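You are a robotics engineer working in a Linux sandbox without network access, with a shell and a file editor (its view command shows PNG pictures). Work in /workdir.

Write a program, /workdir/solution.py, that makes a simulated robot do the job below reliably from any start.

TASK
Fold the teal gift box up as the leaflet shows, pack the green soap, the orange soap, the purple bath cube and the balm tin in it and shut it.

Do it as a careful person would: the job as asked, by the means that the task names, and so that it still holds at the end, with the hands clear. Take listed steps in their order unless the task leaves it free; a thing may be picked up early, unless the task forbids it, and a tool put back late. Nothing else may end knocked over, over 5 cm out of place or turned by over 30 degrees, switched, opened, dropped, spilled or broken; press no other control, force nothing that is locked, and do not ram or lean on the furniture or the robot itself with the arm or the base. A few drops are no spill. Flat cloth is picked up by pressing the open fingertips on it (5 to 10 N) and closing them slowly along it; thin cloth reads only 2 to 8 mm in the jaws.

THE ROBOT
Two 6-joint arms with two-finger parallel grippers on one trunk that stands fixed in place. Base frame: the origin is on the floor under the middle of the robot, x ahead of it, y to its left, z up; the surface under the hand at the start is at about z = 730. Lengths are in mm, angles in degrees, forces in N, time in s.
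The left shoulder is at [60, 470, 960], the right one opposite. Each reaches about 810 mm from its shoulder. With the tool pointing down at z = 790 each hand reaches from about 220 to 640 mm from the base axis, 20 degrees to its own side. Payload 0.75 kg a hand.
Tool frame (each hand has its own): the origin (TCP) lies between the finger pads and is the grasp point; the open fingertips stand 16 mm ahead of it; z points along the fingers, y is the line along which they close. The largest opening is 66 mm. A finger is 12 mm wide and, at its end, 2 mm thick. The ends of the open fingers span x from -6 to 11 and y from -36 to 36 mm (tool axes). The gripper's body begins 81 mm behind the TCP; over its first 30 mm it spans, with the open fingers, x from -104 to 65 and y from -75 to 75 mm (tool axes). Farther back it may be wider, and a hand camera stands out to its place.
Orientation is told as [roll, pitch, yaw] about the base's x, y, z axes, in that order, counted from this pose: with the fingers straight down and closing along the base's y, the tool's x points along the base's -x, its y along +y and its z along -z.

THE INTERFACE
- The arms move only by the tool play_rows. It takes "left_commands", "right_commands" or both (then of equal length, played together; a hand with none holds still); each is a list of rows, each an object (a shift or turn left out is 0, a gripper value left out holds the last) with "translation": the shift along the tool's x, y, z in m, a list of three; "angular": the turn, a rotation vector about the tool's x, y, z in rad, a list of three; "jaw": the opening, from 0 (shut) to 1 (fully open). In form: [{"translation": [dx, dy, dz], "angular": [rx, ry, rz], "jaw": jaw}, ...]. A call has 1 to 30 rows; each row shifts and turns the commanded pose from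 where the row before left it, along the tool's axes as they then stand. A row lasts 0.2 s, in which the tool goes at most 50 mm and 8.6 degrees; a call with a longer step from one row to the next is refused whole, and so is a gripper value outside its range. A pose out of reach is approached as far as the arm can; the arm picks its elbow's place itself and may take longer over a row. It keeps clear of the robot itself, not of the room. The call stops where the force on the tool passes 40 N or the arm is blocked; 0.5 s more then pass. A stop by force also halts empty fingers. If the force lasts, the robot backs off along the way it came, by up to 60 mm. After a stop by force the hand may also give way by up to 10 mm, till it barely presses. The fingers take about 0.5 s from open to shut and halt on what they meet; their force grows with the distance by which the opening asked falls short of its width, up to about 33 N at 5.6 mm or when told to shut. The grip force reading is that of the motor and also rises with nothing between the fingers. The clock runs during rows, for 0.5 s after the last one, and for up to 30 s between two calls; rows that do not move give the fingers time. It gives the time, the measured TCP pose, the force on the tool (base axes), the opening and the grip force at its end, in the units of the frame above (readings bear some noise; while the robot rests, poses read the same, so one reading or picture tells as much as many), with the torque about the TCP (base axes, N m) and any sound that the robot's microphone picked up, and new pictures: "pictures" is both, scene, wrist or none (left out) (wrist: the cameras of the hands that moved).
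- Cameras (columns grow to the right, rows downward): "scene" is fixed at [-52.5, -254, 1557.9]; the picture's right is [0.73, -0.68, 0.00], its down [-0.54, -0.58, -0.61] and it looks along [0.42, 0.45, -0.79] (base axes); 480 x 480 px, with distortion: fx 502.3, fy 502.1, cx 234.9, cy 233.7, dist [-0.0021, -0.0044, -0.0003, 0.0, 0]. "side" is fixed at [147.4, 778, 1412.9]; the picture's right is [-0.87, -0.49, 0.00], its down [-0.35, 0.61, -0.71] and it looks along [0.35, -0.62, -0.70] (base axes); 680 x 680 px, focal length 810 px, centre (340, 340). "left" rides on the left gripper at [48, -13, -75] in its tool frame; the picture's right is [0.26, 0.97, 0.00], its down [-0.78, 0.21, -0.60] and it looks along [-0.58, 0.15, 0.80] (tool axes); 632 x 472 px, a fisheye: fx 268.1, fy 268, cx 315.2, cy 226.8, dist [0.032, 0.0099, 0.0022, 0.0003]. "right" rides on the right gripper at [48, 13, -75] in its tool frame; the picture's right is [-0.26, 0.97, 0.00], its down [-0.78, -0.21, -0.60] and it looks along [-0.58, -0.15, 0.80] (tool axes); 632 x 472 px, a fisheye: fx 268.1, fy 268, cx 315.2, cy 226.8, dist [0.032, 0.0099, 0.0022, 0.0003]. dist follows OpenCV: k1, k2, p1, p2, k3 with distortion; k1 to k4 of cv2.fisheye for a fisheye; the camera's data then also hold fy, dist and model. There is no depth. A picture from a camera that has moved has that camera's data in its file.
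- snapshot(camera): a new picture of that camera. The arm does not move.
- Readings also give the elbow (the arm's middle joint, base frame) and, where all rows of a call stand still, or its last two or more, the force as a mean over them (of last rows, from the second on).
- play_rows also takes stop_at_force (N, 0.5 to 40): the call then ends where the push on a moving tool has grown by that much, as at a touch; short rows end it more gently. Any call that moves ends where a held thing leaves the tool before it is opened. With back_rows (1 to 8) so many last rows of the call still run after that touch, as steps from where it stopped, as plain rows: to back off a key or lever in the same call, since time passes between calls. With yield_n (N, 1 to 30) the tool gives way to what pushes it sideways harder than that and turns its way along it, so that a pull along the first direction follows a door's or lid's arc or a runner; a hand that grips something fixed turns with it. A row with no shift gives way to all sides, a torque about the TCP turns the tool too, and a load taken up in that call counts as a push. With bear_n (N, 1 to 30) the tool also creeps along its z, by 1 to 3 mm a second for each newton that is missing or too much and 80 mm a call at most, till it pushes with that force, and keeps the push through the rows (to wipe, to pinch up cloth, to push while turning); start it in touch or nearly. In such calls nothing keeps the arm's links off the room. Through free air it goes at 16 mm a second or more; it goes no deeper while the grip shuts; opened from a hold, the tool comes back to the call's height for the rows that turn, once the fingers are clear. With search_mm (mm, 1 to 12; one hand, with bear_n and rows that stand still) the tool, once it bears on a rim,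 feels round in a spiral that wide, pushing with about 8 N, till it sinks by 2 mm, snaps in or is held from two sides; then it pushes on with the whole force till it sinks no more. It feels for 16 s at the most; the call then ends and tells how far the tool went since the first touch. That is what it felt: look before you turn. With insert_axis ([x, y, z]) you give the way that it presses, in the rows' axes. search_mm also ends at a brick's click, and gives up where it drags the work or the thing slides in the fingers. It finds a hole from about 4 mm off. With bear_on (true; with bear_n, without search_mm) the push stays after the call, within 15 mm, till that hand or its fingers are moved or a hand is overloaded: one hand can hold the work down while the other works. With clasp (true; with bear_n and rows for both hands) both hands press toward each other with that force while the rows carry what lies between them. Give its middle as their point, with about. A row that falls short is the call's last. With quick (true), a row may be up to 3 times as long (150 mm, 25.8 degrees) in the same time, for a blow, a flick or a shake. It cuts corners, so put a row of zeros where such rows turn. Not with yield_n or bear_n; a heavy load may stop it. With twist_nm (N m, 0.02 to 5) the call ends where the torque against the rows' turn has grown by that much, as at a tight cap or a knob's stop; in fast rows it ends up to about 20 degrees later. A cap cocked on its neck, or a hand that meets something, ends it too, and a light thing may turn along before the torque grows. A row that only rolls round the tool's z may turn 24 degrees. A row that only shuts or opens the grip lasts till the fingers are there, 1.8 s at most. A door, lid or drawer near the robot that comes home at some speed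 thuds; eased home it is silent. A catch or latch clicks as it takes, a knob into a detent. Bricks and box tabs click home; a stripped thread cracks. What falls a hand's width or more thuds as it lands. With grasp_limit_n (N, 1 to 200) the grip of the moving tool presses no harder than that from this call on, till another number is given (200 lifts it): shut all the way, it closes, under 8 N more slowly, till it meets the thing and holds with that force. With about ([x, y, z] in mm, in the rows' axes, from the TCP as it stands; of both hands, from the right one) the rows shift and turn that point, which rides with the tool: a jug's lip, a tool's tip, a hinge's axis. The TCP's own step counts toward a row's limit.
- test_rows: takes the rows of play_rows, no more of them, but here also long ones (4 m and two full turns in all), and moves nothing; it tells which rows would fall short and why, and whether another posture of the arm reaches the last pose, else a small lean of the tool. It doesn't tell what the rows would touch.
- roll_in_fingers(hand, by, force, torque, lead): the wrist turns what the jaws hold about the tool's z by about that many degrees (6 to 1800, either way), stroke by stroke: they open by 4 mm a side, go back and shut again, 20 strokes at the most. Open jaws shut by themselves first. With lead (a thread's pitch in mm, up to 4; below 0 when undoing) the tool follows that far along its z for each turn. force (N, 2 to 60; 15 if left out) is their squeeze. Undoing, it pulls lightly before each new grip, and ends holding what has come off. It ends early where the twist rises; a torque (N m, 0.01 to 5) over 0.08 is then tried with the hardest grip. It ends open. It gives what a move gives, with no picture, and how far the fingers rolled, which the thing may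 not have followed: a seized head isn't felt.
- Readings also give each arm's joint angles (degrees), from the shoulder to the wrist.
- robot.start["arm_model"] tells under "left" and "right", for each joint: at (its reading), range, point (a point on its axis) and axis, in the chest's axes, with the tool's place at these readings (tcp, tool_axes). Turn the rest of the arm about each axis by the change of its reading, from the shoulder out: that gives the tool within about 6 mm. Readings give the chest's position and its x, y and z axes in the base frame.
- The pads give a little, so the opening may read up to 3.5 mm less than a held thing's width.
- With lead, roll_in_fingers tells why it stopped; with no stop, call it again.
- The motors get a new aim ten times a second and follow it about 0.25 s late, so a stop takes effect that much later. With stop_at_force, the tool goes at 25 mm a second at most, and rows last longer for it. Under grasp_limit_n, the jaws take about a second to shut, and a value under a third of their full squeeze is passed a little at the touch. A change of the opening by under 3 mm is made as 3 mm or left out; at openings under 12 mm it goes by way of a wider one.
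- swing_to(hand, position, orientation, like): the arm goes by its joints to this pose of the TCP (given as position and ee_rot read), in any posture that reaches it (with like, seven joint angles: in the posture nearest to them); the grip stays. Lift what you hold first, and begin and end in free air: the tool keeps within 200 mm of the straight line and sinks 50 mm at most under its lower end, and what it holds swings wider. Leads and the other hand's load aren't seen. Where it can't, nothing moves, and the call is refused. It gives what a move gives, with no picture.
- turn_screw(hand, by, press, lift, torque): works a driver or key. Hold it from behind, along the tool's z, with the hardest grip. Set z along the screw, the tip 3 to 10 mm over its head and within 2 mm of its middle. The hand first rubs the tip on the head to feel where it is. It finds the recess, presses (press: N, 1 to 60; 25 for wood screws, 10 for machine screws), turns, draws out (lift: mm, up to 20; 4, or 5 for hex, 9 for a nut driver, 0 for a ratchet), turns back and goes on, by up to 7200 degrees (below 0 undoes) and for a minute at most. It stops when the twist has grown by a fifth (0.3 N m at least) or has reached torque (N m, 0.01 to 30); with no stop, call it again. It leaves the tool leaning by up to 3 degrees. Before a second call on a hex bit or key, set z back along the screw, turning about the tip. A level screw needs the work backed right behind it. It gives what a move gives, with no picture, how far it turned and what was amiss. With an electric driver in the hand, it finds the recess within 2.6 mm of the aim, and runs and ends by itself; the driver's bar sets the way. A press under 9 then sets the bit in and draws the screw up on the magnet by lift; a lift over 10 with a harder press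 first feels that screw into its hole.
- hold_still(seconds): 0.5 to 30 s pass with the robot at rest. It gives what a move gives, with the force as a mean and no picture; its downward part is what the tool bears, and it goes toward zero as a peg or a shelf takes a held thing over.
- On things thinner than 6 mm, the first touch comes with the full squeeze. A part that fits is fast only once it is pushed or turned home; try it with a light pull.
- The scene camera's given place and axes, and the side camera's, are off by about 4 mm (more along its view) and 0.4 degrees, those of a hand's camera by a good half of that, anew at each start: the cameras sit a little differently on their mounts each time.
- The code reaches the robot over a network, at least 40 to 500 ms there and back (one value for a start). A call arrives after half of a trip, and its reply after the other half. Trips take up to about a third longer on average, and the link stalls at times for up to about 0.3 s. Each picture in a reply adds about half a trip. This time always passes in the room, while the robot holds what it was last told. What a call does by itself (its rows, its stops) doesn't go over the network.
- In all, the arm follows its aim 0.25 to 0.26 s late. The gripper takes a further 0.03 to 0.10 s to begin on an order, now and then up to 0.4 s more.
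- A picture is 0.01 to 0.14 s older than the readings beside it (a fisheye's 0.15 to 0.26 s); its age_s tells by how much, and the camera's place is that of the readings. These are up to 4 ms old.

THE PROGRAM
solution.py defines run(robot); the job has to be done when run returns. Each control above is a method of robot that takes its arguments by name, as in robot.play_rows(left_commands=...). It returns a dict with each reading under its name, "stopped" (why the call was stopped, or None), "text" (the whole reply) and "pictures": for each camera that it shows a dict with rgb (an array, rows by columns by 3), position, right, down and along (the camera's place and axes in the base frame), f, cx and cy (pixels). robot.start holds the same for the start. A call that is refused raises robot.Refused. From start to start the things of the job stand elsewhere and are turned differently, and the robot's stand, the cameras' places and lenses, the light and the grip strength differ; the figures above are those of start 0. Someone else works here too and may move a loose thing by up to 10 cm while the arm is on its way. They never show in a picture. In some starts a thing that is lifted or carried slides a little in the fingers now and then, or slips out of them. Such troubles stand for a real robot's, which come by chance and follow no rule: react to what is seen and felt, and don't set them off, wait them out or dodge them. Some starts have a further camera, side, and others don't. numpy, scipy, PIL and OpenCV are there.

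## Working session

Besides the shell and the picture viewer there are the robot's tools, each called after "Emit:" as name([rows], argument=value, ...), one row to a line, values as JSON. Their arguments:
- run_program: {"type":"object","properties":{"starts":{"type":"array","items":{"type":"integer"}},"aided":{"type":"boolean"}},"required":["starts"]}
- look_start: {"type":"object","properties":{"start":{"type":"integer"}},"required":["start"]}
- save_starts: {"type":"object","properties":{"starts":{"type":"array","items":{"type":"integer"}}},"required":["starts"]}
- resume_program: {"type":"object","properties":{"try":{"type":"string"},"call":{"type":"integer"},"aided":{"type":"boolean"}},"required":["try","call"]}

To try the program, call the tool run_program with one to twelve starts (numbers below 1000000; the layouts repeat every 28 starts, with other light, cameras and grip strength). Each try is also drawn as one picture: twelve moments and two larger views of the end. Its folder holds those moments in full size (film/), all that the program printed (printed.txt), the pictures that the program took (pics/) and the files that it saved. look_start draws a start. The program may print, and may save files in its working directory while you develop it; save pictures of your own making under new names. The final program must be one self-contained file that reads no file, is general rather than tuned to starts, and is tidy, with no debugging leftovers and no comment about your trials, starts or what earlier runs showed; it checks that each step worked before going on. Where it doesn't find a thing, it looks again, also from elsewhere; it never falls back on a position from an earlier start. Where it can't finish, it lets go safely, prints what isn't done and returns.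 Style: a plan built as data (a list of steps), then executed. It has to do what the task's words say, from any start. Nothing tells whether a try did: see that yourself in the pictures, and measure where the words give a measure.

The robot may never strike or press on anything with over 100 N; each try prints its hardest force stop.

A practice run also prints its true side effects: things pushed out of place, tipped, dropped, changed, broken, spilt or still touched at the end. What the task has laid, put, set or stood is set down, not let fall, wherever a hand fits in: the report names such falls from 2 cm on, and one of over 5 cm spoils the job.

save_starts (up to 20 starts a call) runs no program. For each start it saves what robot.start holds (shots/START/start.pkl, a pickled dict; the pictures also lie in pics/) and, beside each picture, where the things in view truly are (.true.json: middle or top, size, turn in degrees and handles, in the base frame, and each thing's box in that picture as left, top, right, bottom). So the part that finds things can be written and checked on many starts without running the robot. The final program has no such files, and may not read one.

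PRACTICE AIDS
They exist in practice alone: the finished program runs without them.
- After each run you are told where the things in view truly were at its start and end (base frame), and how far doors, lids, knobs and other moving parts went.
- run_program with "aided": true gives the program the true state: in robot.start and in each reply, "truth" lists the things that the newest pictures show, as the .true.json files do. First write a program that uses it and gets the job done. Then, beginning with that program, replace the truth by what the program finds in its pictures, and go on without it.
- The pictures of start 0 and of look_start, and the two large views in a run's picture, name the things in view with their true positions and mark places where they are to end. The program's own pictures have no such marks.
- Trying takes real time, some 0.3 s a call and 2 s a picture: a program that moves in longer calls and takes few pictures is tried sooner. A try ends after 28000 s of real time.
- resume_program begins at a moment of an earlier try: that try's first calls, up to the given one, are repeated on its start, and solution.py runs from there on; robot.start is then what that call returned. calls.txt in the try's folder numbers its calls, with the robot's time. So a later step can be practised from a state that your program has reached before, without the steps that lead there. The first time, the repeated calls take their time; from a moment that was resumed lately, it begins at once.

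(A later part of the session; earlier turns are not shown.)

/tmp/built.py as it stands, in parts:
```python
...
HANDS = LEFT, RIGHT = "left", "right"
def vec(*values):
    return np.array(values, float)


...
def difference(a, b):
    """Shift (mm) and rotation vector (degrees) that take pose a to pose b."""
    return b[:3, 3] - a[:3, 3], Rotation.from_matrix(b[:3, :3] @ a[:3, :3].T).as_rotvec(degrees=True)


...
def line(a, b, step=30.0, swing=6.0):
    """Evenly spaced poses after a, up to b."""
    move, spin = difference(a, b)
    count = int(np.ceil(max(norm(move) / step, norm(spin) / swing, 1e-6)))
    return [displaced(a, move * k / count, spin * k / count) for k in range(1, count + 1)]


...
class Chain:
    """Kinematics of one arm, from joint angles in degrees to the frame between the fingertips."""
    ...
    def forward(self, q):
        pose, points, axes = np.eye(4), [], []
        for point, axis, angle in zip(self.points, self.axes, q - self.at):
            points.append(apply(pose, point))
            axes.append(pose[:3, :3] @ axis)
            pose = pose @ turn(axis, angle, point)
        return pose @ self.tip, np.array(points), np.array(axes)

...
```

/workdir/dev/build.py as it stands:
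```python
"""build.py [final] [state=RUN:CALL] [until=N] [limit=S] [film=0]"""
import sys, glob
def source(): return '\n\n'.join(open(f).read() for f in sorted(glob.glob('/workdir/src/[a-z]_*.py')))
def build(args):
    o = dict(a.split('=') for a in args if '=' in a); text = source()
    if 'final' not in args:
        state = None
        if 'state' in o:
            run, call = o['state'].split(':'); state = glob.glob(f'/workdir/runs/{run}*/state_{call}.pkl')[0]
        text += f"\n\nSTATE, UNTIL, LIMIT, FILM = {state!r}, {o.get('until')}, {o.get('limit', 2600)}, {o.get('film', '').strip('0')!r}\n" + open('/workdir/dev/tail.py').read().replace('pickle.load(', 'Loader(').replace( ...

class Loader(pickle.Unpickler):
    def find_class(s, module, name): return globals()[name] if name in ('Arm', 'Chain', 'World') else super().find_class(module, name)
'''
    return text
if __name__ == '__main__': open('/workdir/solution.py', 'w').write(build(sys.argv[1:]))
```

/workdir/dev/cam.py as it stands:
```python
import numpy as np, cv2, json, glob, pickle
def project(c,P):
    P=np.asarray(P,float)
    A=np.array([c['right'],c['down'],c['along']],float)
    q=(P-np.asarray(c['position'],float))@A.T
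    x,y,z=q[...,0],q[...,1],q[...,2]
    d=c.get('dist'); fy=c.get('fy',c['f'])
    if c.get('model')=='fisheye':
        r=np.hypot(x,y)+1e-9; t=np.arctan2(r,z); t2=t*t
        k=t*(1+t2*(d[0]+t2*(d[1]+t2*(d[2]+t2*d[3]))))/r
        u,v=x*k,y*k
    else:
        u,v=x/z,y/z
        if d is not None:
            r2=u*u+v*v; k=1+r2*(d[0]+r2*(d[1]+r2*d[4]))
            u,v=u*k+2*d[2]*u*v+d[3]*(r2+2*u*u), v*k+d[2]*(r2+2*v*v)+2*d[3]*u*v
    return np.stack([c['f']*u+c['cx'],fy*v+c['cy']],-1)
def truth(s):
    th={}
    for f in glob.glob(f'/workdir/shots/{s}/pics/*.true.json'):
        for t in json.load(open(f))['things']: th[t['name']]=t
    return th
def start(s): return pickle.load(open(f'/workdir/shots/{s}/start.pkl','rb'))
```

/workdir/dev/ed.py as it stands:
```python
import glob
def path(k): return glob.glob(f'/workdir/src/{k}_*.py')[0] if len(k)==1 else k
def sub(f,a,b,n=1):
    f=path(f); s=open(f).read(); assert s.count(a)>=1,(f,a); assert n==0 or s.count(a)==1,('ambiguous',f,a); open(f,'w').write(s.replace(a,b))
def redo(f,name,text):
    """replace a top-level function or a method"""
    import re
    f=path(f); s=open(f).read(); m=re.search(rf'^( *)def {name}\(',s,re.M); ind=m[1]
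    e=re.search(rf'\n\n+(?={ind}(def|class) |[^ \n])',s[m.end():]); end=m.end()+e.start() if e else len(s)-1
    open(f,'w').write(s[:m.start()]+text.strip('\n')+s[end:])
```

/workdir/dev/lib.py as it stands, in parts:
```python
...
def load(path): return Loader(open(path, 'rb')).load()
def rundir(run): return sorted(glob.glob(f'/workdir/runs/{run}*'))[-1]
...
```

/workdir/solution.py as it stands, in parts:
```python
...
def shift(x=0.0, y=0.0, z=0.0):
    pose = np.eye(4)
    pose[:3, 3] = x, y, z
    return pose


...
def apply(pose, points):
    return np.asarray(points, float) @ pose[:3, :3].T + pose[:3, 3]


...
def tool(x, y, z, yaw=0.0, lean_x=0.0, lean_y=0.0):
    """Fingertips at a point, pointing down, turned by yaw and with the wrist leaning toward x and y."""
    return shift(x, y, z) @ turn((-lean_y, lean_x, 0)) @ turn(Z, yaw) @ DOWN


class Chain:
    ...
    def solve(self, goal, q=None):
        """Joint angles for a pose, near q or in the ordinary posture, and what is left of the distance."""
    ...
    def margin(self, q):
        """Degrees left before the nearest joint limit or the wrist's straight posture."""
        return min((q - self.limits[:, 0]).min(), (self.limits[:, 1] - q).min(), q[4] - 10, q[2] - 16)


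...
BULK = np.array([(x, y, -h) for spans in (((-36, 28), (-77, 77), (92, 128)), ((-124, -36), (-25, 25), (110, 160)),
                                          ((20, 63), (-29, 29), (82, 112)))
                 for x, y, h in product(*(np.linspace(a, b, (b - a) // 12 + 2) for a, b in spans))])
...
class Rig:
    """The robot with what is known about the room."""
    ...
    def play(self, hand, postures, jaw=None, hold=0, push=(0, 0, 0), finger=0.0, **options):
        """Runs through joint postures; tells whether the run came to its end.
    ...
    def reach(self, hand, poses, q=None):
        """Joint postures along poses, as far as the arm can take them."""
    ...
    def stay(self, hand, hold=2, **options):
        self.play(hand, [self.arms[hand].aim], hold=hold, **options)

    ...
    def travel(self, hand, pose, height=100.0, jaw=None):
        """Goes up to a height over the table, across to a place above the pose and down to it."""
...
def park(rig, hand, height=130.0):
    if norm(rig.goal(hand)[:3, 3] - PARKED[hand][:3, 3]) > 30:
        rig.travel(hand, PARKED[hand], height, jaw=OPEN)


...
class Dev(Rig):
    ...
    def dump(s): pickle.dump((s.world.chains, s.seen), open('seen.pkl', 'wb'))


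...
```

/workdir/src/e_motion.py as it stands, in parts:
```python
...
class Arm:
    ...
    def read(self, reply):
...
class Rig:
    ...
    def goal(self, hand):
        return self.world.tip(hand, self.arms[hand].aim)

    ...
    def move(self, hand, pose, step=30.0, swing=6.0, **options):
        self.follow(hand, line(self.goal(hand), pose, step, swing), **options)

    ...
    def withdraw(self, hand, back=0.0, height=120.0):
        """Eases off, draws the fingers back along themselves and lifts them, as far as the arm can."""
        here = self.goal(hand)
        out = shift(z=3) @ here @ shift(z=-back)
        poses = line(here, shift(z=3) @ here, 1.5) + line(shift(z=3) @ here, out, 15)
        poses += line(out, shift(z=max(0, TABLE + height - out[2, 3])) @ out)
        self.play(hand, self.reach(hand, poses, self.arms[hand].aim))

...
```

```bash
cd /workdir; cat > /tmp/leads.py <<'E'
exec(open('/workdir/dev/lib.py').read())
import re
np.set_printoptions(precision=2)
for run in ['043_start5','043_start3','043_start4','043_start13','043_start25','042_start19']:
    fs=sorted(glob.glob(rundir(run)+'/state_*.pkl'),key=lambda f:int(re.findall(r'(\d+)\.pkl',f)[0]))
    for f in fs[3::9]:
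        s=load(f)
        print(run,s['calls'],*(f"{h[0]} {s['arms'][h].leads[0]} {s['arms'][h].leads[1]}" for h in HANDS))
E
OMP_NUM_THREADS=1 python3 /tmp/leads.py
```

```text
043_start5 41 l [-0.1  -1.26 -0.24 -0.39 -0.48  0.1 ] [ 0.24  0.51  0.66 -0.02 -0.01  0.41] r [-0.1  -1.25 -0.55 -0.2  -0.15 -0.25] [0.25 0.7  0.2  0.25 0.45 0.25]
043_start5 250 l [-0.11 -1.33 -0.54  0.12 -0.2  -0.25] [0.06 0.85 0.21 0.65 0.3  0.02] r [-0.05 -1.43 -0.6   0.03 -0.56 -0.32] [0.19 0.29 0.47 0.53 0.28 0.13]
043_start5 468 l [ 0.11 -0.7  -0.38 -0.36 -0.68  0.45] [ 0.34  1.36  0.7  -0.42  0.03  0.4 ] r [-0.05 -1.43 -0.6   0.03 -0.23 -0.34] [0.17 0.27 0.46 0.48 0.28 0.13]
043_start5 632 l [ 0.03 -0.87 -0.09 -0.79 -0.39  0.32] [ 0.1   1.    0.75 -0.19 -0.17  0.77] r [-0.05 -1.43 -0.6   0.03 -0.23 -0.34] [0.17 0.27 0.46 0.48 0.28 0.13]
043_start5 815 l [-0.05 -1.93 -0.13 -0.47 -0.26 -0.  ] [0.02 0.35 0.36 0.32 0.03 0.17] r [-0.1  -1.79  0.15  0.26 -0.49 -0.4 ] [ 0.03  0.    0.7   0.53 -0.25  0.07]
043_start3 38 l [-0.1  -1.3  -0.23 -0.51 -0.36 -0.16] [ 0.14  0.69  0.2  -0.13  0.05  0.45] r [-0.1  -1.25 -0.55 -0.2  -0.15 -0.25] [0.25 0.7  0.2  0.25 0.45 0.25]
043_start3 244 l [-0.06 -1.29 -0.63  0.15  0.1  -0.11] [-0.14  0.75 -0.05  0.04  0.26 -0.23] r [-0.14 -1.43 -0.71 -0.05 -0.53 -0.43] [0.05 0.21 0.54 0.45 0.34 0.2 ]
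043_start3 436 l [ 0.01 -1.4  -0.59 -0.75 -0.1  -0.01] [-0.03  0.6   0.12 -0.26  0.29  0.36] r [-0.14 -1.43 -0.71 -0.05 -0.36 -0.69] [0.12 0.32 0.51 0.75 0.34 0.2 ]
043_start3 594 l [ 0.02 -1.43 -0.55 -0.5   0.01  0.24] [ 0.27  0.66 -0.1  -0.12  0.18  0.54] r [-0.18 -1.43 -0.81 -0.   -0.15 -0.51] [0.1  0.44 0.34 0.59 0.45 0.1 ]
043_start3 853 l [-0.22 -1.79 -0.04  0.08 -0.15 -0.26] [ 0.11  0.2   0.27  0.13 -0.2   0.11] r [-0.23 -0.71 -1.25  0.5   0.21 -0.26] [ 0.18  1.4  -0.15  0.58  0.7   0.05]
043_start4 55 l [-0.11 -1.18 -0.8  -0.44  0.02 -0.06] [ 0.29  1.27 -0.02  0.06  0.38  0.39] r [-0.1  -1.25 -0.55 -0.2  -0.15 -0.25] [0.25 0.7  0.2  0.25 0.45 0.25]
043_start4 251 l [-0.17 -1.18 -0.42  0.16 -0.64 -0.08] [ 0.13  0.31  0.38  0.15 -0.09  0.1 ] r [-0.17 -1.43 -0.37 -0.02 -0.66 -0.45] [0.16 0.2  0.77 0.53 0.29 0.09]
043_start4 491 l [ 0.04 -1.42 -0.27 -0.64  0.09  0.07] [ 0.1   0.72  0.2  -0.08 -0.13  0.62] r [-0.17 -1.43 -0.37 -0.02 -0.33 -0.91] [0.07 0.08 0.9  0.95 0.29 0.09]
043_start4 666 l [ 0.13 -1.19 -0.83  0.17 -0.09 -0.28] [-0.02  0.69 -0.    0.2   0.13  0.09] r [-0.17 -1.67 -0.2   0.02 -0.49 -0.7 ] [ 0.08  0.17  0.79  0.77  0.2  -0.11]
043_start4 798 l [ 0.13 -1.36 -0.51  0.32  0.02 -0.29] [ 0.09  0.27 -0.14  0.34 -0.01  0.09] r [-0.24 -1.25 -1.14 -0.21  0.55 -0.22] [ 0.12  0.93 -0.47 -0.2   1.03 -0.09]
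043_start13 41 l [-0.15 -1.23 -0.41 -0.41 -0.11  0.07] [ 0.13  0.72  0.5  -0.07  0.3   0.2 ] r [-0.1  -1.25 -0.55 -0.2  -0.15 -0.25] [0.25 0.7  0.2  0.25 0.45 0.25]
043_start13 217 l [-0.31 -0.87 -0.21 -0.24 -0.54 -0.07] [ 0.01  1.4   0.23  0.17  0.08 -0.11] r [-0.1  -1.25 -0.55 -0.2  -0.15 -0.25] [0.25 0.7  0.2  0.25 0.45 0.25]
043_start13 440 l [-0.54 -0.55 -0.71  0.01 -0.54 -0.55] [-0.4   1.4   0.25  0.77 -0.01 -0.1 ] r [-0.18 -1.28 -0.54  0.22 -0.17 -0.23] [ 0.08  0.67  0.19  0.28  0.39 -0.11]
043_start13 656 l [ 0.04 -1.12 -0.48 -0.23 -0.6  -0.13] [-0.02  0.68  0.59 -0.01 -0.11  0.01] r [-0.18 -1.28 -0.54  0.22 -0.04 -0.3 ] [ 0.07  0.55  0.18  0.33  0.39 -0.11]
043_start13 820 l [-0.1  -1.59 -0.68 -0.16 -0.33 -0.11] [-0.09  0.35  0.47 -0.07  0.3  -0.05] r [-0.18 -1.28 -0.27  0.18 -0.05 -0.43] [0.14 0.3  0.18 0.51 0.03 0.02]
043_start25 41 l [-0.07 -1.16 -0.47 -0.42 -0.05 -0.05] [0.1  0.52 0.16 0.   0.25 0.12] r [-0.1  -1.25 -0.55 -0.2  -0.15 -0.25] [0.25 0.7  0.2  0.25 0.45 0.25]
043_start25 263 l [-0.21 -1.33 -0.71  0.29 -0.11 -0.4 ] [-0.16  0.54  0.22  0.23  0.27 -0.31] r [-0.12 -1.43 -0.25  0.12 -0.66 -0.47] [0.07 0.26 0.48 0.76 0.27 0.15]
043_start25 416 l [-0.03 -1.36 -0.87  0.26  0.12 -0.55] [-0.02  0.54 -0.19  0.3   0.33 -0.08] r [-0.12 -1.43 -0.25  0.12 -0.64 -0.62] [0.1  0.33 0.49 0.86 0.27 0.15]
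043_start25 610 l [ 0.03 -1.43 -0.63  0.17 -0.27 -0.25] [0.02 0.77 0.   0.13 0.09 0.23] r [-0.12 -1.43 -0.25  0.12 -0.48 -0.78] [0.12 0.36 0.51 0.95 0.27 0.15]
043_start25 736 l [-0.08 -1.3  -0.67 -0.13 -0.19 -0.15] [0.03 0.69 0.13 0.37 0.19 0.11] r [-0.12 -1.61 -0.28  0.14 -0.35 -0.94] [0.18 0.38 0.68 0.95 0.02 0.09]
042_start19 35 l [ 0.11 -1.13 -0.57 -0.19 -0.4   0.17] [ 0.19  0.56  0.35 -0.17  0.31  0.32] r [-0.1  -1.25 -0.55 -0.2  -0.15 -0.25] [0.25 0.7  0.2  0.25 0.45 0.25]
042_start19 246 l [ 0.09 -1.25 -0.73 -0.07 -0.15  0.19] [ 0.19  0.67  0.3  -0.02  0.51  0.2 ] r [-0.07 -1.25 -0.19 -0.02 -0.56 -0.22] [0.2  0.05 0.3  0.5  0.45 0.17]
042_start19 452 l [ 0.32 -1.38 -0.7  -0.06 -0.35 -0.23] [0.2  0.63 0.39 0.08 0.3  0.37] r [-0.07 -1.25 -0.19 -0.02 -0.43 -0.41] [0.16 0.11 0.43 0.7  0.45 0.17]
042_start19 627 l [-0.06 -1.27 -0.76 -0.07  0.06 -0.31] [ 0.02  0.8  -0.13  0.66  0.3  -0.08] r [-0.1  -1.43 -0.09  0.2  -0.36 -0.37] [0.19 0.1  0.54 0.72 0.13 0.03]
```

```bash
cd /workdir; cat > dev/exp_cal.py <<'E'


import pickle
def run(robot):
    rig = Rig(robot); log = []; rng = np.random.default_rng(int(abs(robot.start['left_position'][0]) * 10))
    for hand in HANDS: park(rig, hand, 200)
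    def rec(hand, kind):
        a = rig.arms[hand]
        log.append(dict(hand=hand, kind=kind, q=a.q.copy(), aim=a.aim.copy(), way=a.way.copy(), cmd=a.chain.solve(a.command, a.aim)[0], F=a.force.copy()))
    for hand, xs, ys in ((LEFT, (260, 560), (-60, 420)), (RIGHT, (260, 520), (-330, 120))):
        park(rig, LEFT if hand == RIGHT else RIGHT, 200); n = 0
        while n < 26:
            pose = tool(rng.uniform(*xs), rng.uniform(*ys), rng.uniform(850, 880), rng.uniform(-180, 180), rng.uniform(-30, 30), rng.uniform(-40, 40))
            if len(rig.reach(hand, [pose, shift(z=-90) @ pose])) < 2 or rig.arms[hand].chain.margin(rig.reach(hand, [pose])[0]) < 9 or apply(pose, BULK)[:, 2].min() < 850: continue
            if np.abs(rig.reach(hand, [pose])[0] - rig.arms[hand].aim).max() > 130: continue
            n += 1
            try:
                rig.travel(hand, pose, 130); rec(hand, 'travel')
                rig.stay(hand, hold=2); rec(hand, 'stay')
                for k in range(2):
                    q = rig.arms[hand].aim + rng.choice([-1, 1], 6) * rng.uniform(.3, 1.2, 6) * (1, 1, 1, 2, 2, 2)
                    rig.play(hand, [(q + rig.arms[hand].aim) / 2, q], hold=2); rec(hand, 'small')
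            except Failed as e: print(e)
    pickle.dump((log, {h: dict(robot.start['arm_model'][h]) for h in HANDS}, robot.start['chest position']), open('cal.pkl', 'wb'))
E
cat > dev/exp.py <<'E'
import sys; sys.path.insert(0,'/workdir/dev')
from build import source
open('/workdir/solution.py','w').write(source()+open(f'/workdir/dev/exp_{sys.argv[1]}.py').read())
E
python3 dev/exp.py cal
```

```text
(no output)
```

Emit:
run_program(starts=[2,3,5,13])

```text
start 2: the program ran to its end; ended at 417 s after 212 calls; force stops 0; side effects: none; picture: runs/044_start2/film.png
truly, at the start (base frame, mm): teal gift box middle [374.0, 193.0, 731.0], turned 17.0 degrees; green soap middle [288.0, -146.0, 747.0], turned 74.0 degrees; teal gift box inside top [374.0, 194.0, 732.0], turned 17.0 degrees; orange soap middle [396.0, -94.0, 747.0], turned 67.0 degrees; purple bath cube middle [317.0, -65.0, 747.0], turned 76.0 degrees; balm tin middle [367.0, -175.0, 747.0], turned 70.0 degrees; bamboo soap board middle [342.0, -120.0, 734.0], turned 70.0 degrees; teal gift box left front ear middle [287.0, 76.0, 731.0], turned to -0.0 degrees (shut 90.0, open 0.0); teal gift box left side middle [261.0, 159.0, 731.0], turned to -0.0 degrees (shut 90.0, open 0.0); teal gift box front wall middle [400.0, 110.0, 731.0], turned to -0.0 degrees (shut 90.0, open 0.0); teal gift box wall top middle [408.0, 82.0, 731.0], turned to 0.0 degrees (shut 90.0, open 0.0); teal gift box inner wall middle [417.0, 55.0, 731.0], turned to 0.0 degrees (shut 90.0, open 0.0); teal gift box left back ear middle [237.0, 241.0, 731.0], turned to 0.0 degrees (shut 90.0, open 0.0); teal gift box back wall middle [349.0, 276.0, 731.0], turned to -0.0 degrees (shut 90.0, open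 0.0); teal gift box right front ear middle [512.0, 145.0, 731.0], turned to -0.0 degrees (shut 90.0, open 0.0); teal gift box right side middle [487.0, 228.0, 731.0], turned to -0.0 degrees (shut 90.0, open 0.0)
truly, at the end (base frame, mm): teal gift box middle [374.0, 193.0, 731.0], turned 17.0 degrees; green soap middle [288.0, -146.0, 747.0], turned 74.0 degrees; teal gift box inside top [374.0, 194.0, 732.0], turned 17.0 degrees; orange soap middle [396.0, -94.0, 747.0], turned 67.0 degrees; purple bath cube middle [317.0, -65.0, 747.0], turned 76.0 degrees; balm tin middle [367.0, -175.0, 747.0], turned 70.0 degrees; bamboo soap board middle [342.0, -120.0, 734.0], turned 70.0 degrees; teal gift box lid flap middle [301.0, 431.0, 731.0], turned to -0.0 degrees (shut 90.0, open 0.0); teal gift box lid middle [324.0, 355.0, 731.0], turned to -0.0 degrees (shut 90.0, open 0.0); teal gift box right lid wing middle [426.0, 390.0, 731.0], turned to 0.0 degrees (shut 90.0, open 0.0); teal gift box left lid wing middle [221.0, 327.0, 731.0], turned to 0.0 degrees (shut 90.0, open 0.0); teal gift box back wall middle [349.0, 276.0, 731.0], turned to -0.0 degrees (shut 90.0, open 0.0); teal gift box right back ear middle [462.0, 310.0, 731.0], turned to 0.0 degrees (shut 90.0, open 0.0); teal gift box inner wall middle [417.0, 55.0, 731.0], turned to 0.0 degrees (shut 90.0, open 0.0); teal gift box left back ear middle [237.0, 241.0, 731.0], turned to 0.0 degrees (shut 90.0, open 0.0); teal gift box wall top middle [408.0, 82.0, 731.0], turned to 0.0 degrees (shut 90.0, open 0.0)
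truly, parts that move: teal gift box left front ear turns from 90 (shut) to 0 (open) degrees: -0 at the start, -0 to -0 on the way, -0 at the end; teal gift box left side turns from 90 (shut) to 0 (open) degrees: -0 at the start, -0 to -0 on the way, -0 at the end; teal gift box front wall turns from 90 (shut) to 0 (open) degrees: -0 at the start, -0 to -0 on the way, -0 at the end; teal gift box wall top turns from 90 (shut) to 0 (open) degrees: 0 at the start, 0 to 0 on the way, 0 at the end; teal gift box inner wall turns from 90 (shut) to 0 (open) degrees: 0 at the start, 0 to 0 on the way, 0 at the end; teal gift box left back ear turns from 90 (shut) to 0 (open) degrees: 0 at the start, 0 to 0 on the way, 0 at the end; teal gift box back wall turns from 90 (shut) to 0 (open) degrees: -0 at the start, -0 to -0 on the way, -0 at the end; teal gift box right front ear turns from 90 (shut) to 0 (open) degrees: -0 at the start, -0 to -0 on the way, -0 at the end

start 3: the program ran to its end; ended at 466 s after 212 calls; force stops 0; side effects: none; picture: runs/044_start3/film.png
truly, at the start (base frame, mm): teal gift box middle [521.0, 242.0, 731.0], turned -36.0 degrees; green soap middle [391.0, -132.0, 747.0], turned 86.0 degrees; teal gift box inside top [522.0, 243.0, 732.0], turned -36.0 degrees; orange soap middle [486.0, -58.0, 747.0], turned 79.0 degrees; purple bath cube middle [403.0, -47.0, 747.0], turned 88.0 degrees; balm tin middle [475.0, -143.0, 747.0], turned 82.0 degrees; bamboo soap board middle [439.0, -95.0, 734.0], turned 82.0 degrees; teal gift box inner wall middle [435.0, 125.0, 731.0], turned to 0.0 degrees (shut 90.0, open 0.0); teal gift box left front ear middle [375.0, 242.0, 731.0], turned to -0.0 degrees (shut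 90.0, open 0.0); teal gift box wall top middle [453.0, 148.0, 731.0], turned to 0.0 degrees (shut 90.0, open 0.0); teal gift box front wall middle [470.0, 172.0, 731.0], turned to -0.0 degrees (shut 90.0, open 0.0); teal gift box left side middle [426.0, 312.0, 731.0], turned to -0.0 degrees (shut 90.0, open 0.0); teal gift box right front ear middle [565.0, 103.0, 731.0], turned to -0.0 degrees (shut 90.0, open 0.0); teal gift box left back ear middle [477.0, 381.0, 731.0], turned to 0.0 degrees (shut 90.0, open 0.0); teal gift box right side middle [616.0, 172.0, 731.0], turned to -0.0 degrees (shut 90.0, open 0.0); teal gift box back wall middle [572.0, 312.0, 731.0], turned to -0.0 degrees (shut 90.0, open 0.0)
truly, at the end (base frame, mm): teal gift box middle [521.0, 242.0, 731.0], turned -36.0 degrees; green soap middle [391.0, -132.0, 747.0], turned 86.0 degrees; teal gift box inside top [522.0, 243.0, 732.0], turned -36.0 degrees; orange soap middle [486.0, -58.0, 747.0], turned 79.0 degrees; purple bath cube middle [403.0, -47.0, 747.0], turned 88.0 degrees; balm tin middle [475.0, -143.0, 747.0], turned 82.0 degrees; teal gift box inner wall middle [435.0, 125.0, 731.0], turned to 0.0 degrees (shut 90.0, open 0.0); bamboo soap board middle [439.0, -95.0, 734.0], turned 82.0 degrees; teal gift box wall top middle [453.0, 148.0, 731.0], turned to 0.0 degrees (shut 90.0, open 0.0); teal gift box front wall middle [470.0, 172.0, 731.0], turned to -0.0 degrees (shut 90.0, open 0.0); teal gift box left side middle [426.0, 312.0, 731.0], turned to -0.0 degrees (shut 90.0, open 0.0); teal gift box left back ear middle [477.0, 381.0, 731.0], turned to 0.0 degrees (shut 90.0, open 0.0); teal gift box left front ear middle [375.0, 242.0, 731.0], turned to -0.0 degrees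 (shut 90.0, open 0.0); teal gift box right front ear middle [565.0, 103.0, 731.0], turned to -0.0 degrees (shut 90.0, open 0.0); teal gift box left lid wing middle [536.0, 445.0, 731.0], turned to 0.0 degrees (shut 90.0, open 0.0); teal gift box right side middle [616.0, 172.0, 731.0], turned to -0.0 degrees (shut 90.0, open 0.0)
truly, parts that move: teal gift box inner wall turns from 90 (shut) to 0 (open) degrees: 0 at the start, 0 to 0 on the way, 0 at the end; teal gift box left front ear turns from 90 (shut) to 0 (open) degrees: -0 at the start, -0 to -0 on the way, -0 at the end; teal gift box wall top turns from 90 (shut) to 0 (open) degrees: 0 at the start, 0 to 0 on the way, 0 at the end; teal gift box front wall turns from 90 (shut) to 0 (open) degrees: -0 at the start, -0 to -0 on the way, -0 at the end; teal gift box left side turns from 90 (shut) to 0 (open) degrees: -0 at the start, -0 to -0 on the way, -0 at the end; teal gift box right front ear turns from 90 (shut) to 0 (open) degrees: -0 at the start, -0 to -0 on the way, -0 at the end; teal gift box left back ear turns from 90 (shut) to 0 (open) degrees: 0 at the start, 0 to 0 on the way, 0 at the end; teal gift box right side turns from 90 (shut) to 0 (open) degrees: -0 at the start, -0 to -0 on the way, -0 at the end

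start 5: the program ran to its end; ended at 428 s after 211 calls; force stops 0; side effects: none; picture: runs/044_start5/film.png
truly, at the start (base frame, mm): teal gift box middle [371.0, 217.0, 731.0], turned 169.0 degrees; green soap middle [381.0, -214.0, 747.0], turned 107.0 degrees; teal gift box inside top [371.0, 216.0, 732.0], turned 169.0 degrees; orange soap middle [443.0, -111.0, 747.0], turned 100.0 degrees; purple bath cube middle [361.0, -130.0, 747.0], turned 109.0 degrees; balm tin middle [462.0, -195.0, 747.0], turned 103.0 degrees; bamboo soap board middle [412.0, -163.0, 734.0], turned 103.0 degrees; teal gift box back wall middle [355.0, 132.0, 731.0], turned to -0.0 degrees (shut 90.0, open 0.0); teal gift box lid middle [339.0, 51.0, 731.0], turned to -0.0 degrees (shut 90.0, open 0.0); teal gift box right back ear middle [239.0, 155.0, 731.0], turned to 0.0 degrees (shut 90.0, open 0.0); teal gift box right lid wing middle [233.0, 68.0, 731.0], turned to 0.0 degrees (shut 90.0, open 0.0); teal gift box right side middle [255.0, 240.0, 731.0], turned to -0.0 degrees (shut 90.0, open 0.0); teal gift box left back ear middle [470.0, 110.0, 731.0], turned to 0.0 degrees (shut 90.0, open 0.0); teal gift box lid flap middle [323.0, -27.0, 731.0], turned to -0.0 degrees (shut 90.0, open 0.0); teal gift box left lid wing middle [444.0, 27.0, 731.0], turned to 0.0 degrees (shut 90.0, open 0.0); teal gift box left side middle [487.0, 194.0, 731.0], turned to -0.0 degrees (shut 90.0, open 0.0)
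truly, at the end (base frame, mm): teal gift box middle [371.0, 217.0, 731.0], turned 169.0 degrees; green soap middle [381.0, -214.0, 747.0], turned 107.0 degrees; teal gift box inside top [371.0, 216.0, 732.0], turned 169.0 degrees; orange soap middle [443.0, -111.0, 747.0], turned 100.0 degrees; purple bath cube middle [361.0, -130.0, 747.0], turned 109.0 degrees; balm tin middle [462.0, -195.0, 747.0], turned 103.0 degrees; bamboo soap board middle [412.0, -163.0, 734.0], turned 103.0 degrees; teal gift box inner wall middle [399.0, 360.0, 731.0], turned to 0.0 degrees (shut 90.0, open 0.0); teal gift box wall top middle [394.0, 331.0, 731.0], turned to 0.0 degrees (shut 90.0, open 0.0); teal gift box right front ear middle [272.0, 325.0, 731.0], turned to -0.0 degrees (shut 90.0, open 0.0); teal gift box front wall middle [388.0, 302.0, 731.0], turned to -0.0 degrees (shut 90.0, open 0.0); teal gift box right side middle [255.0, 240.0, 731.0], turned to -0.0 degrees (shut 90.0, open 0.0); teal gift box left front ear middle [504.0, 279.0, 731.0], turned to -0.0 degrees (shut 90.0, open 0.0); teal gift box lid flap middle [323.0, -27.0, 731.0], turned to -0.0 degrees (shut 90.0, open 0.0); teal gift box left side middle [487.0, 194.0, 731.0], turned to -0.0 degrees (shut 90.0, open 0.0); teal gift box right back ear middle [239.0, 155.0, 731.0], turned to 0.0 degrees (shut 90.0, open 0.0)
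truly, parts that move: teal gift box back wall turns from 90 (shut) to 0 (open) degrees: -0 at the start, -0 to -0 on the way, -0 at the end; teal gift box lid turns from 90 (shut) to 0 (open) degrees: -0 at the start, -0 to -0 on the way, -0 at the end; teal gift box right back ear turns from 90 (shut) to 0 (open) degrees: 0 at the start, 0 to 0 on the way, 0 at the end; teal gift box right lid wing turns from 90 (shut) to 0 (open) degrees: 0 at the start, 0 to 0 on the way, 0 at the end; teal gift box right side turns from 90 (shut) to 0 (open) degrees: -0 at the start, -0 to -0 on the way, -0 at the end; teal gift box left back ear turns from 90 (shut) to 0 (open) degrees: 0 at the start, 0 to 0 on the way, 0 at the end; teal gift box lid flap turns from 90 (shut) to 0 (open) degrees: -0 at the start, -0 to -0 on the way, -0 at the end; teal gift box left lid wing turns from 90 (shut) to 0 (open) degrees: 0 at the start, 0 to 0 on the way, 0 at the end

start 13: the program ran to its end; ended at 458 s after 212 calls; force stops 0; side effects: none; picture: runs/044_start13/film.png
truly, at the start (base frame, mm): teal gift box middle [364.0, 239.0, 731.0], turned -70.0 degrees; green soap middle [417.0, -9.0, 747.0], turned -72.0 degrees; teal gift box inside top [365.0, 240.0, 732.0], turned -70.0 degrees; orange soap middle [357.0, -113.0, 747.0], turned -79.0 degrees; purple bath cube middle [438.0, -92.0, 747.0], turned -70.0 degrees; balm tin middle [336.0, -29.0, 747.0], turned -76.0 degrees; teal gift box right side middle [405.0, 129.0, 731.0], turned to -0.0 degrees (shut 90.0, open 0.0); teal gift box right front ear middle [324.0, 99.0, 731.0], turned to -0.0 degrees (shut 90.0, open 0.0); teal gift box front wall middle [283.0, 209.0, 731.0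], turned to -0.0 degrees (shut 90.0, open 0.0); teal gift box right back ear middle [486.0, 159.0, 731.0], turned to 0.0 degrees (shut 90.0, open 0.0); bamboo soap board middle [387.0, -61.0, 734.0], turned -76.0 degrees; teal gift box wall top middle [256.0, 199.0, 731.0], turned to -0.0 degrees (shut 90.0, open 0.0); teal gift box back wall middle [446.0, 269.0, 731.0], turned to -0.0 degrees (shut 90.0, open 0.0); teal gift box inner wall middle [228.0, 189.0, 731.0], turned to -0.0 degrees (shut 90.0, open 0.0); teal gift box right lid wing middle [564.0, 199.0, 731.0], turned to 0.0 degrees (shut 90.0, open 0.0); teal gift box left side middle [323.0, 350.0, 731.0], turned to -0.0 degrees (shut 90.0, open 0.0)
truly, at the end (base frame, mm): teal gift box middle [364.0, 239.0, 731.0], turned -70.0 degrees; green soap middle [417.0, -9.0, 747.0], turned -72.0 degrees; teal gift box inside top [365.0, 240.0, 732.0], turned -70.0 degrees; orange soap middle [357.0, -113.0, 747.0], turned -79.0 degrees; purple bath cube middle [438.0, -92.0, 747.0], turned -70.0 degrees; balm tin middle [336.0, -29.0, 747.0], turned -76.0 degrees; bamboo soap board middle [387.0, -61.0, 734.0], turned -76.0 degrees; teal gift box right front ear middle [324.0, 99.0, 731.0], turned to -0.0 degrees (shut 90.0, open 0.0); teal gift box left side middle [323.0, 350.0, 731.0], turned to -0.0 degrees (shut 90.0, open 0.0); teal gift box left back ear middle [404.0, 380.0, 731.0], turned to 0.0 degrees (shut 90.0, open 0.0); teal gift box right side middle [405.0, 129.0, 731.0], turned to -0.0 degrees (shut 90.0, open 0.0); teal gift box left front ear middle [242.0, 320.0, 731.0], turned to -0.0 degrees (shut 90.0, open 0.0); teal gift box left lid wing middle [489.0, 400.0, 731.0], turned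 to 0.0 degrees (shut 90.0, open 0.0); teal gift box back wall middle [446.0, 269.0, 731.0], turned to -0.0 degrees (shut 90.0, open 0.0); teal gift box right back ear middle [486.0, 159.0, 731.0], turned to 0.0 degrees (shut 90.0, open 0.0); teal gift box front wall middle [283.0, 209.0, 731.0], turned to -0.0 degrees (shut 90.0, open 0.0)
truly, parts that move: teal gift box right side turns from 90 (shut) to 0 (open) degrees: -0 at the start, -0 to -0 on the way, -0 at the end; teal gift box right front ear turns from 90 (shut) to 0 (open) degrees: -0 at the start, -0 to -0 on the way, -0 at the end; teal gift box front wall turns from 90 (shut) to 0 (open) degrees: -0 at the start, -0 to -0 on the way, -0 at the end; teal gift box right back ear turns from 90 (shut) to 0 (open) degrees: 0 at the start, 0 to 0 on the way, 0 at the end; teal gift box wall top turns from 90 (shut) to 0 (open) degrees: -0 at the start, -0 to -0 on the way, -0 at the end; teal gift box back wall turns from 90 (shut) to 0 (open) degrees: -0 at the start, -0 to -0 on the way, -0 at the end; teal gift box inner wall turns from 90 (shut) to 0 (open) degrees: -0 at the start, -0 to -0 on the way, -0 at the end; teal gift box right lid wing turns from 90 (shut) to 0 (open) degrees: 0 at the start, 0 to 0 on the way, 0 at the end
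```

```bash
cd /workdir; ls runs/044_start2; cat > dev/fitcal.py <<'E'
exec(open('/workdir/dev/lib.py').read())
np.set_printoptions(precision=2, suppress=True, linewidth=200)
D={h:[] for h in HANDS}
for n in (2,3,5,13):
    log,models,chest=pickle.load(open(f'/workdir/runs/044_start{n}/cal.pkl','rb'))
    ch={h:Chain(models[h],vec(*chest)) for h in HANDS}; prev=None
    for e in log:
        e['n']=n; e['chain']=ch[e['hand']]; e['dq']=None if prev is None else e['q']-prev['q']; prev=e; D[e['hand']].append(e)
if __name__=='__main__':
  for h in HANDS:
    for kind in ('travel','stay','small'):
        E=np.array([e['aim']-e['q'] for e in D[h] if e['kind']==kind]); 
        P=np.array([difference(e['chain'].forward(e['q'])[0],e['chain'].forward(e['aim'])[0])[0] for e in D[h] if e['kind']==kind])
        print(h,kind,len(E),'joint mean',E.mean(0),'sd',E.std(0),'tip mean',P.mean(0),'sd',P.std(0))
    print(' stay moved',np.array([e['dq'] for e in D[h] if e['kind']=='stay']).std(0))
E
OMP_NUM_THREADS=1 python3 dev/fitcal.py
```

```text
cal.pkl
calls.txt
film
film.png
pics
printed.txt
solution.py
left travel 104 joint mean [-0.04 -0.08  0.07 -0.33 -0.18  0.15] sd [0.17 0.31 0.34 0.49 0.31 0.44] tip mean [0.81 1.19 0.2 ] sd [1.13 1.27 2.05]
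left stay 104 joint mean [-0.04 -0.07  0.05 -0.34 -0.16  0.15] sd [0.17 0.31 0.34 0.51 0.31 0.46] tip mean [0.87 1.16 0.27] sd [1.08 1.26 2.01]
left small 208 joint mean [-0.05 -0.17  0.1  -0.35 -0.22  0.17] sd [0.16 0.37 0.35 0.45 0.25 0.4 ] tip mean [1.   1.16 0.95] sd [1.25 1.37 2.62]
 stay moved [0.02 0.05 0.07 0.05 0.06 0.05]
right travel 104 joint mean [-0.07 -0.11  0.29 -0.12 -0.22  0.1 ] sd [0.13 0.34 0.41 0.48 0.31 0.43] tip mean [-0.07 -1.2  -0.45] sd [1.06 1.32 1.93]
right stay 104 joint mean [-0.07 -0.11  0.3  -0.12 -0.22  0.1 ] sd [0.13 0.35 0.41 0.47 0.31 0.4 ] tip mean [-0.05 -1.21 -0.43] sd [1.02 1.27 1.89]
right small 208 joint mean [-0.05 -0.17  0.26 -0.15 -0.28  0.1 ] sd [0.11 0.4  0.42 0.39 0.31 0.35] tip mean [ 0.28 -0.84  0.35] sd [1.09 1.2  2.57]
 stay moved [0.02 0.04 0.08 0.07 0.06 0.07]
```

```bash
cd /workdir; cat > /tmp/fit2.py <<'E'
__name__='x'
exec(open('/workdir/dev/fitcal.py').read())
def feats(e):
    tip,P,A=e['chain'].forward(e['q'])
    lever=lambda p:np.cross(A,p-P)[:,2]/1000
    dirs=lambda d:np.cross(A,d)[:,2]
    out=[]
    for j in range(6):
        out.append(dict(one=1,q=e['q'][j]/100,elbow=lever(P[2])[j]*(j<2),wrist=lever(P[4])[j]*(j<4),z=dirs(tip[:3,2])[j],x=dirs(tip[:3,0])[j],y=dirs(tip[:3,1])[j],up=A[j][2]))
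    return out
for h in HANDS:
  for j in range(6):
    R=[e for e in D[h] if e['kind']=='small' and abs(e['dq'][j])>.25]
    y=np.array([(e['cmd']-e['q'])[j] for e in R]); s=np.array([np.sign(e['dq'][j]) for e in R]); F=[feats(e)[j] for e in R]; n=np.array([e['n'] for e in R])
    keys=[k for k in F[0] if np.std([f[k] for f in F])>1e-3 or k=='one']
    M=np.array([[f[k] for k in keys] for f in F]); M=np.c_[M,s]; keys+=['s']
    c=np.linalg.lstsq(M,y,rcond=None)[0]; r=y-M@c
    print(h,j,len(R),'sd0 %.2f sd %.2f'%((y-np.c_[M[:,0],s]@np.linalg.lstsq(np.c_[M[:,0],s],y,rcond=None)[0]).std(),r.std()),{k:round(v,2) for k,v in zip(keys,c)})
    print('      per start mean',np.array([r[n==k].mean() for k in (2,3,5,13)]),'fric',np.array([(r*s)[n==k].mean() for k in (2,3,5,13)]), 's*feat', {k:round(np.corrcoef(r*s,M[:,i])[0,1],2) for i,k in enumerate(keys) if k not in('one','s') and abs(np.corrcoef(r*s,M[:,i])[0,1])>.3})
E
OMP_NUM_THREADS=1 python3 /tmp/fit2.py 2>&1 | sed 's/np.float64//g'
```

```text
left 0 203 sd0 0.15 sd 0.14 {'one': (0.15), 'q': (-0.35), 's': (0.13)}
      per start mean [ 0.08  0.01 -0.07 -0.02] fric [ 0.   -0.02  0.    0.02] s*feat {}
left 1 155 sd0 0.28 sd 0.20 {'one': (-0.92), 'q': (-3.77), 'elbow': (-3.23), 'wrist': (-2.02), 'z': (0.12), 'x': (0.03), 'y': (-0.03), 's': (1.11)}
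      per start mean [-0.05 -0.04  0.01  0.07] fric [-0.02 -0.02  0.02  0.02] s*feat {'q': (0.43), 'elbow': (-0.43), 'wrist': (-0.44)}
left 2 193 sd0 0.35 sd 0.31 {'one': (4.01), 'q': (-1.42), 'wrist': (10.65), 'z': (0.08), 'x': (0.02), 'y': (-0.03), 's': (0.32)}
      per start mean [-0.04  0.18  0.04 -0.18] fric [-0.05  0.06 -0.01  0.01] s*feat {}
left 3 208 sd0 0.44 sd 0.41 {'one': (-0.01), 'q': (-0.87), 'z': (0.47), 'x': (-0.12), 'y': (-0.07), 'up': (-0.67), 's': (0.11)}
      per start mean [-0.32  0.12  0.06  0.14] fric [-0.09  0.12  0.01 -0.04] s*feat {}
left 4 207 sd0 0.24 sd 0.23 {'one': (0.0), 'q': (-0.08), 'z': (0.02), 'x': (-0.03), 'y': (0.03), 'up': (0.17), 's': (0.22)}
      per start mean [-0.   -0.14  0.03  0.11] fric [-0.01 -0.01  0.    0.01] s*feat {}
left 5 208 sd0 0.39 sd 0.39 {'one': (-0.18), 'q': (-0.02), 'x': (0.06), 'y': (-0.1), 'up': (0.39), 's': (0.18)}
      per start mean [ 0.24 -0.02 -0.09 -0.13] fric [ 0.17 -0.04 -0.01 -0.12] s*feat {}
right 0 201 sd0 0.11 sd 0.11 {'one': (0.08), 'q': (-0.13), 's': (0.17)}
      per start mean [ 0.04  0.02 -0.05 -0.02] fric [ 0.01 -0.   -0.02  0.02] s*feat {}
right 1 180 sd0 0.39 sd 0.23 {'one': (0.04), 'q': (-3.77), 'elbow': (-5.39), 'wrist': (0.98), 'z': (0.08), 'x': (-0.02), 'y': (-0.05), 's': (1.06)}
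      per start mean [-0.09 -0.05 -0.01  0.14] fric [ 0.03 -0.02  0.03 -0.04] s*feat {'q': (0.35), 'elbow': (-0.35), 'wrist': (-0.36)}
right 2 188 sd0 0.39 sd 0.34 {'one': (1.77), 'q': (-0.88), 'wrist': (3.36), 'z': (0.14), 'x': (-0.0), 'y': (0.08), 's': (0.35)}
      per start mean [ 0.16  0.13 -0.13 -0.18] fric [-0.09  0.01  0.01  0.07] s*feat {}
right 3 207 sd0 0.38 sd 0.34 {'one': (0.27), 'q': (0.22), 'z': (-0.33), 'x': (-0.04), 'y': (-0.13), 'up': (0.86), 's': (0.1)}
      per start mean [ 0.09 -0.09  0.11 -0.12] fric [-0.    0.02 -0.05  0.03] s*feat {}
right 4 206 sd0 0.30 sd 0.29 {'one': (0.12), 'q': (-0.43), 'z': (0.3), 'x': (-0.05), 'y': (-0.11), 'up': (-0.16), 's': (0.22)}
      per start mean [-0.2  -0.03  0.14  0.08] fric [-0.05  0.07 -0.02  0.  ] s*feat {}
right 5 206 sd0 0.33 sd 0.32 {'one': (0.45), 'q': (-0.06), 'x': (-0.07), 'y': (-0.16), 'up': (0.38), 's': (0.18)}
      per start mean [ 0.03 -0.02 -0.12  0.11] fric [-0.04  0.01 -0.03  0.07] s*feat {}
```

```bash
cd /workdir; cat > /tmp/fit3.py <<'E'
__name__='x'
exec(open('/workdir/dev/fitcal.py').read())
from cam import start
def jac(e):
    tip,P,A=e['chain'].forward(e['q'])
    return tip,np.hstack([np.radians(np.cross(A,tip[:3,3]-P)),A]).T
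for h in HANDS:
  for n in (2,3,5,13):
    R=[e for e in D[h] if e['kind']=='small' and e['n']==n]; st=start(n); c0=vec(*st[h+'_position'])
    M=[];y=[]
    for e in R:
        tip,J=jac(e); Ji=np.linalg.inv(J); r=tip[:3,3]-c0
        G=np.zeros((6,6)); G[:3,:3]=np.eye(3); G[3:,3:]=np.eye(3); G[:3,3:]=np.radians(np.cross(np.eye(3),r)).T
        for j in range(6):
            if abs(e['dq'][j])<.25: continue
            M.append(np.r_[-(Ji@G)[j],np.eye(6)[j]*np.sign(e['dq'][j]),np.eye(6)[j]*.999]); y.append((e['cmd']-e['q'])[j])
    M=np.array(M); y=np.array(y); M=M[:,[*range(12),13,14]]
    c=np.linalg.lstsq(M,y,rcond=None)[0]; r=y-M@c; J=np.abs(M[:,6:12]).argmax(1)
    print(h,n,'start',c0,st[h+'_ee_rot'],'offset',c[:6],'fric',c[6:12],'mean',c[12:],'sd',np.array([r[J==j].std() for j in range(6)]))
E
OMP_NUM_THREADS=1 python3 /tmp/fit3.py 2>&1 | sed 's/np.float64//g'
```

```text
left 2 start [ 279.6   77.6 1058.1] [0.6, 0.3, 0.0] offset [ 0.22  0.97  7.47 -0.99 -0.57  0.03] fric [0.11 1.05 0.29 0.13 0.22 0.26] mean [-0.93 -0.42] sd [0.15 0.29 0.37 0.2  0.22 0.25]
left 3 start [ 326.7  137.2 1059. ] [0.6, 0.5, 0.0] offset [ 0.11  0.39  7.25 -0.74 -0.68 -0.06] fric [0.11 1.08 0.38 0.17 0.22 0.14] mean [-1.09 -0.36] sd [0.11 0.24 0.2  0.19 0.17 0.23]
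left 5 start [329.2 128.6 988.7] [0.4, 0.4, -0.1] offset [-0.17 -0.79  6.95 -0.78 -0.63  0.  ] fric [0.14 1.09 0.34 0.16 0.24 0.14] mean [-1.08 -0.26] sd [0.11 0.25 0.28 0.21 0.24 0.22]
left 13 start [381.2 172.4 997.5] [0.5, 0.5, 0.0] offset [-0.33  0.07  7.75 -0.75 -0.79  0.05] fric [0.15 1.13 0.35 0.14 0.25 0.13] mean [-1.26 -0.33] sd [0.11 0.3  0.19 0.18 0.19 0.17]
right 2 start [ 371.3 -191.7 1017. ] [-0.3, 0.5, 0.0] offset [ 1.37  0.23  4.97  0.4  -0.5   0.14] fric [0.17 1.07 0.26 0.07 0.2  0.15] mean [-0.91 -0.31] sd [0.09 0.32 0.39 0.24 0.28 0.24]
right 3 start [ 335.9 -111.4 1043.3] [-0.5, 0.5, 0.1] offset [ 0.28 -0.2   8.32  0.85 -0.65 -0.05] fric [0.16 1.01 0.37 0.14 0.3  0.23] mean [-1.19 -0.28] sd [0.1  0.29 0.25 0.21 0.21 0.22]
right 5 start [ 364.4 -204.8  965.2] [-0.5, 0.5, 0.1] offset [ 0.63  0.83  5.19  0.57 -0.74 -0.01] fric [0.14 1.04 0.34 0.12 0.19 0.13] mean [-1.05 -0.33] sd [0.08 0.28 0.22 0.19 0.19 0.19]
right 13 start [ 337.6 -107.4 1015.8] [-0.5, 0.5, 0.2] offset [-0.57 -0.33  8.26  0.91 -0.65 -0.08] fric [0.19 1.01 0.41 0.16 0.23 0.18] mean [-1.06 -0.22] sd [0.12 0.29 0.17 0.25 0.21 0.29]
```

```bash
cd /workdir; python3 - <<'E'
import sys; sys.path.insert(0,'dev')
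from ed import *
f='dev/exp_cal.py'
sub(f,"F=a.force.copy()))","F=a.force.copy(), M=vec(*last[hand + '_torque']), command=a.command.copy(), reading=a.reading.copy(), epoch=epoch[0], text=last['text'] if n < 2 else ''))")
sub(f,"    for hand in HANDS: park(rig, hand, 200)\n","""    last = dict(robot.start); plain = rig.call; epoch = [0]; n = 0
    def call(control, **k):
        reply = plain(control, **k); last.update(reply); return reply
    rig.call = call
    for hand in HANDS: rec0 = log.append(dict(hand=hand, kind='start', q=rig.arms[hand].q.copy(), F=rig.arms[hand].force, M=vec(*last[hand + '_torque']), reading=rig.arms[hand].reading, command=rig.arms[hand].command, cmd=rig.arms[hand].q, aim=rig.arms[hand].q, epoch=0))
    for hand in HANDS: park(rig, hand, 200)
""")
sub(f,"                rig.stay(hand, hold=2); rec(hand, 'stay')\n","""                if hand == LEFT and n in (12, 19):
                    rig.travel(hand, tool(330, 440, 750), 130)
                    for force in (6, 12, 20): rig.move(hand, tool(330, 440, 731), push=-force * Z, hold=3); rec(hand, 'press')
                    rig.play(hand, rig.reach(hand, line(rig.goal(hand), tool(330, 440, 690), 3), rig.arms[hand].aim), push=-20 * Z, stop_at_force=8); epoch[0] += 1; rec(hand, 'stop')
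                    rig.withdraw(hand); rec(hand, 'travel')
""")
E
python3 dev/exp.py cal
```

```text
(no output)
```

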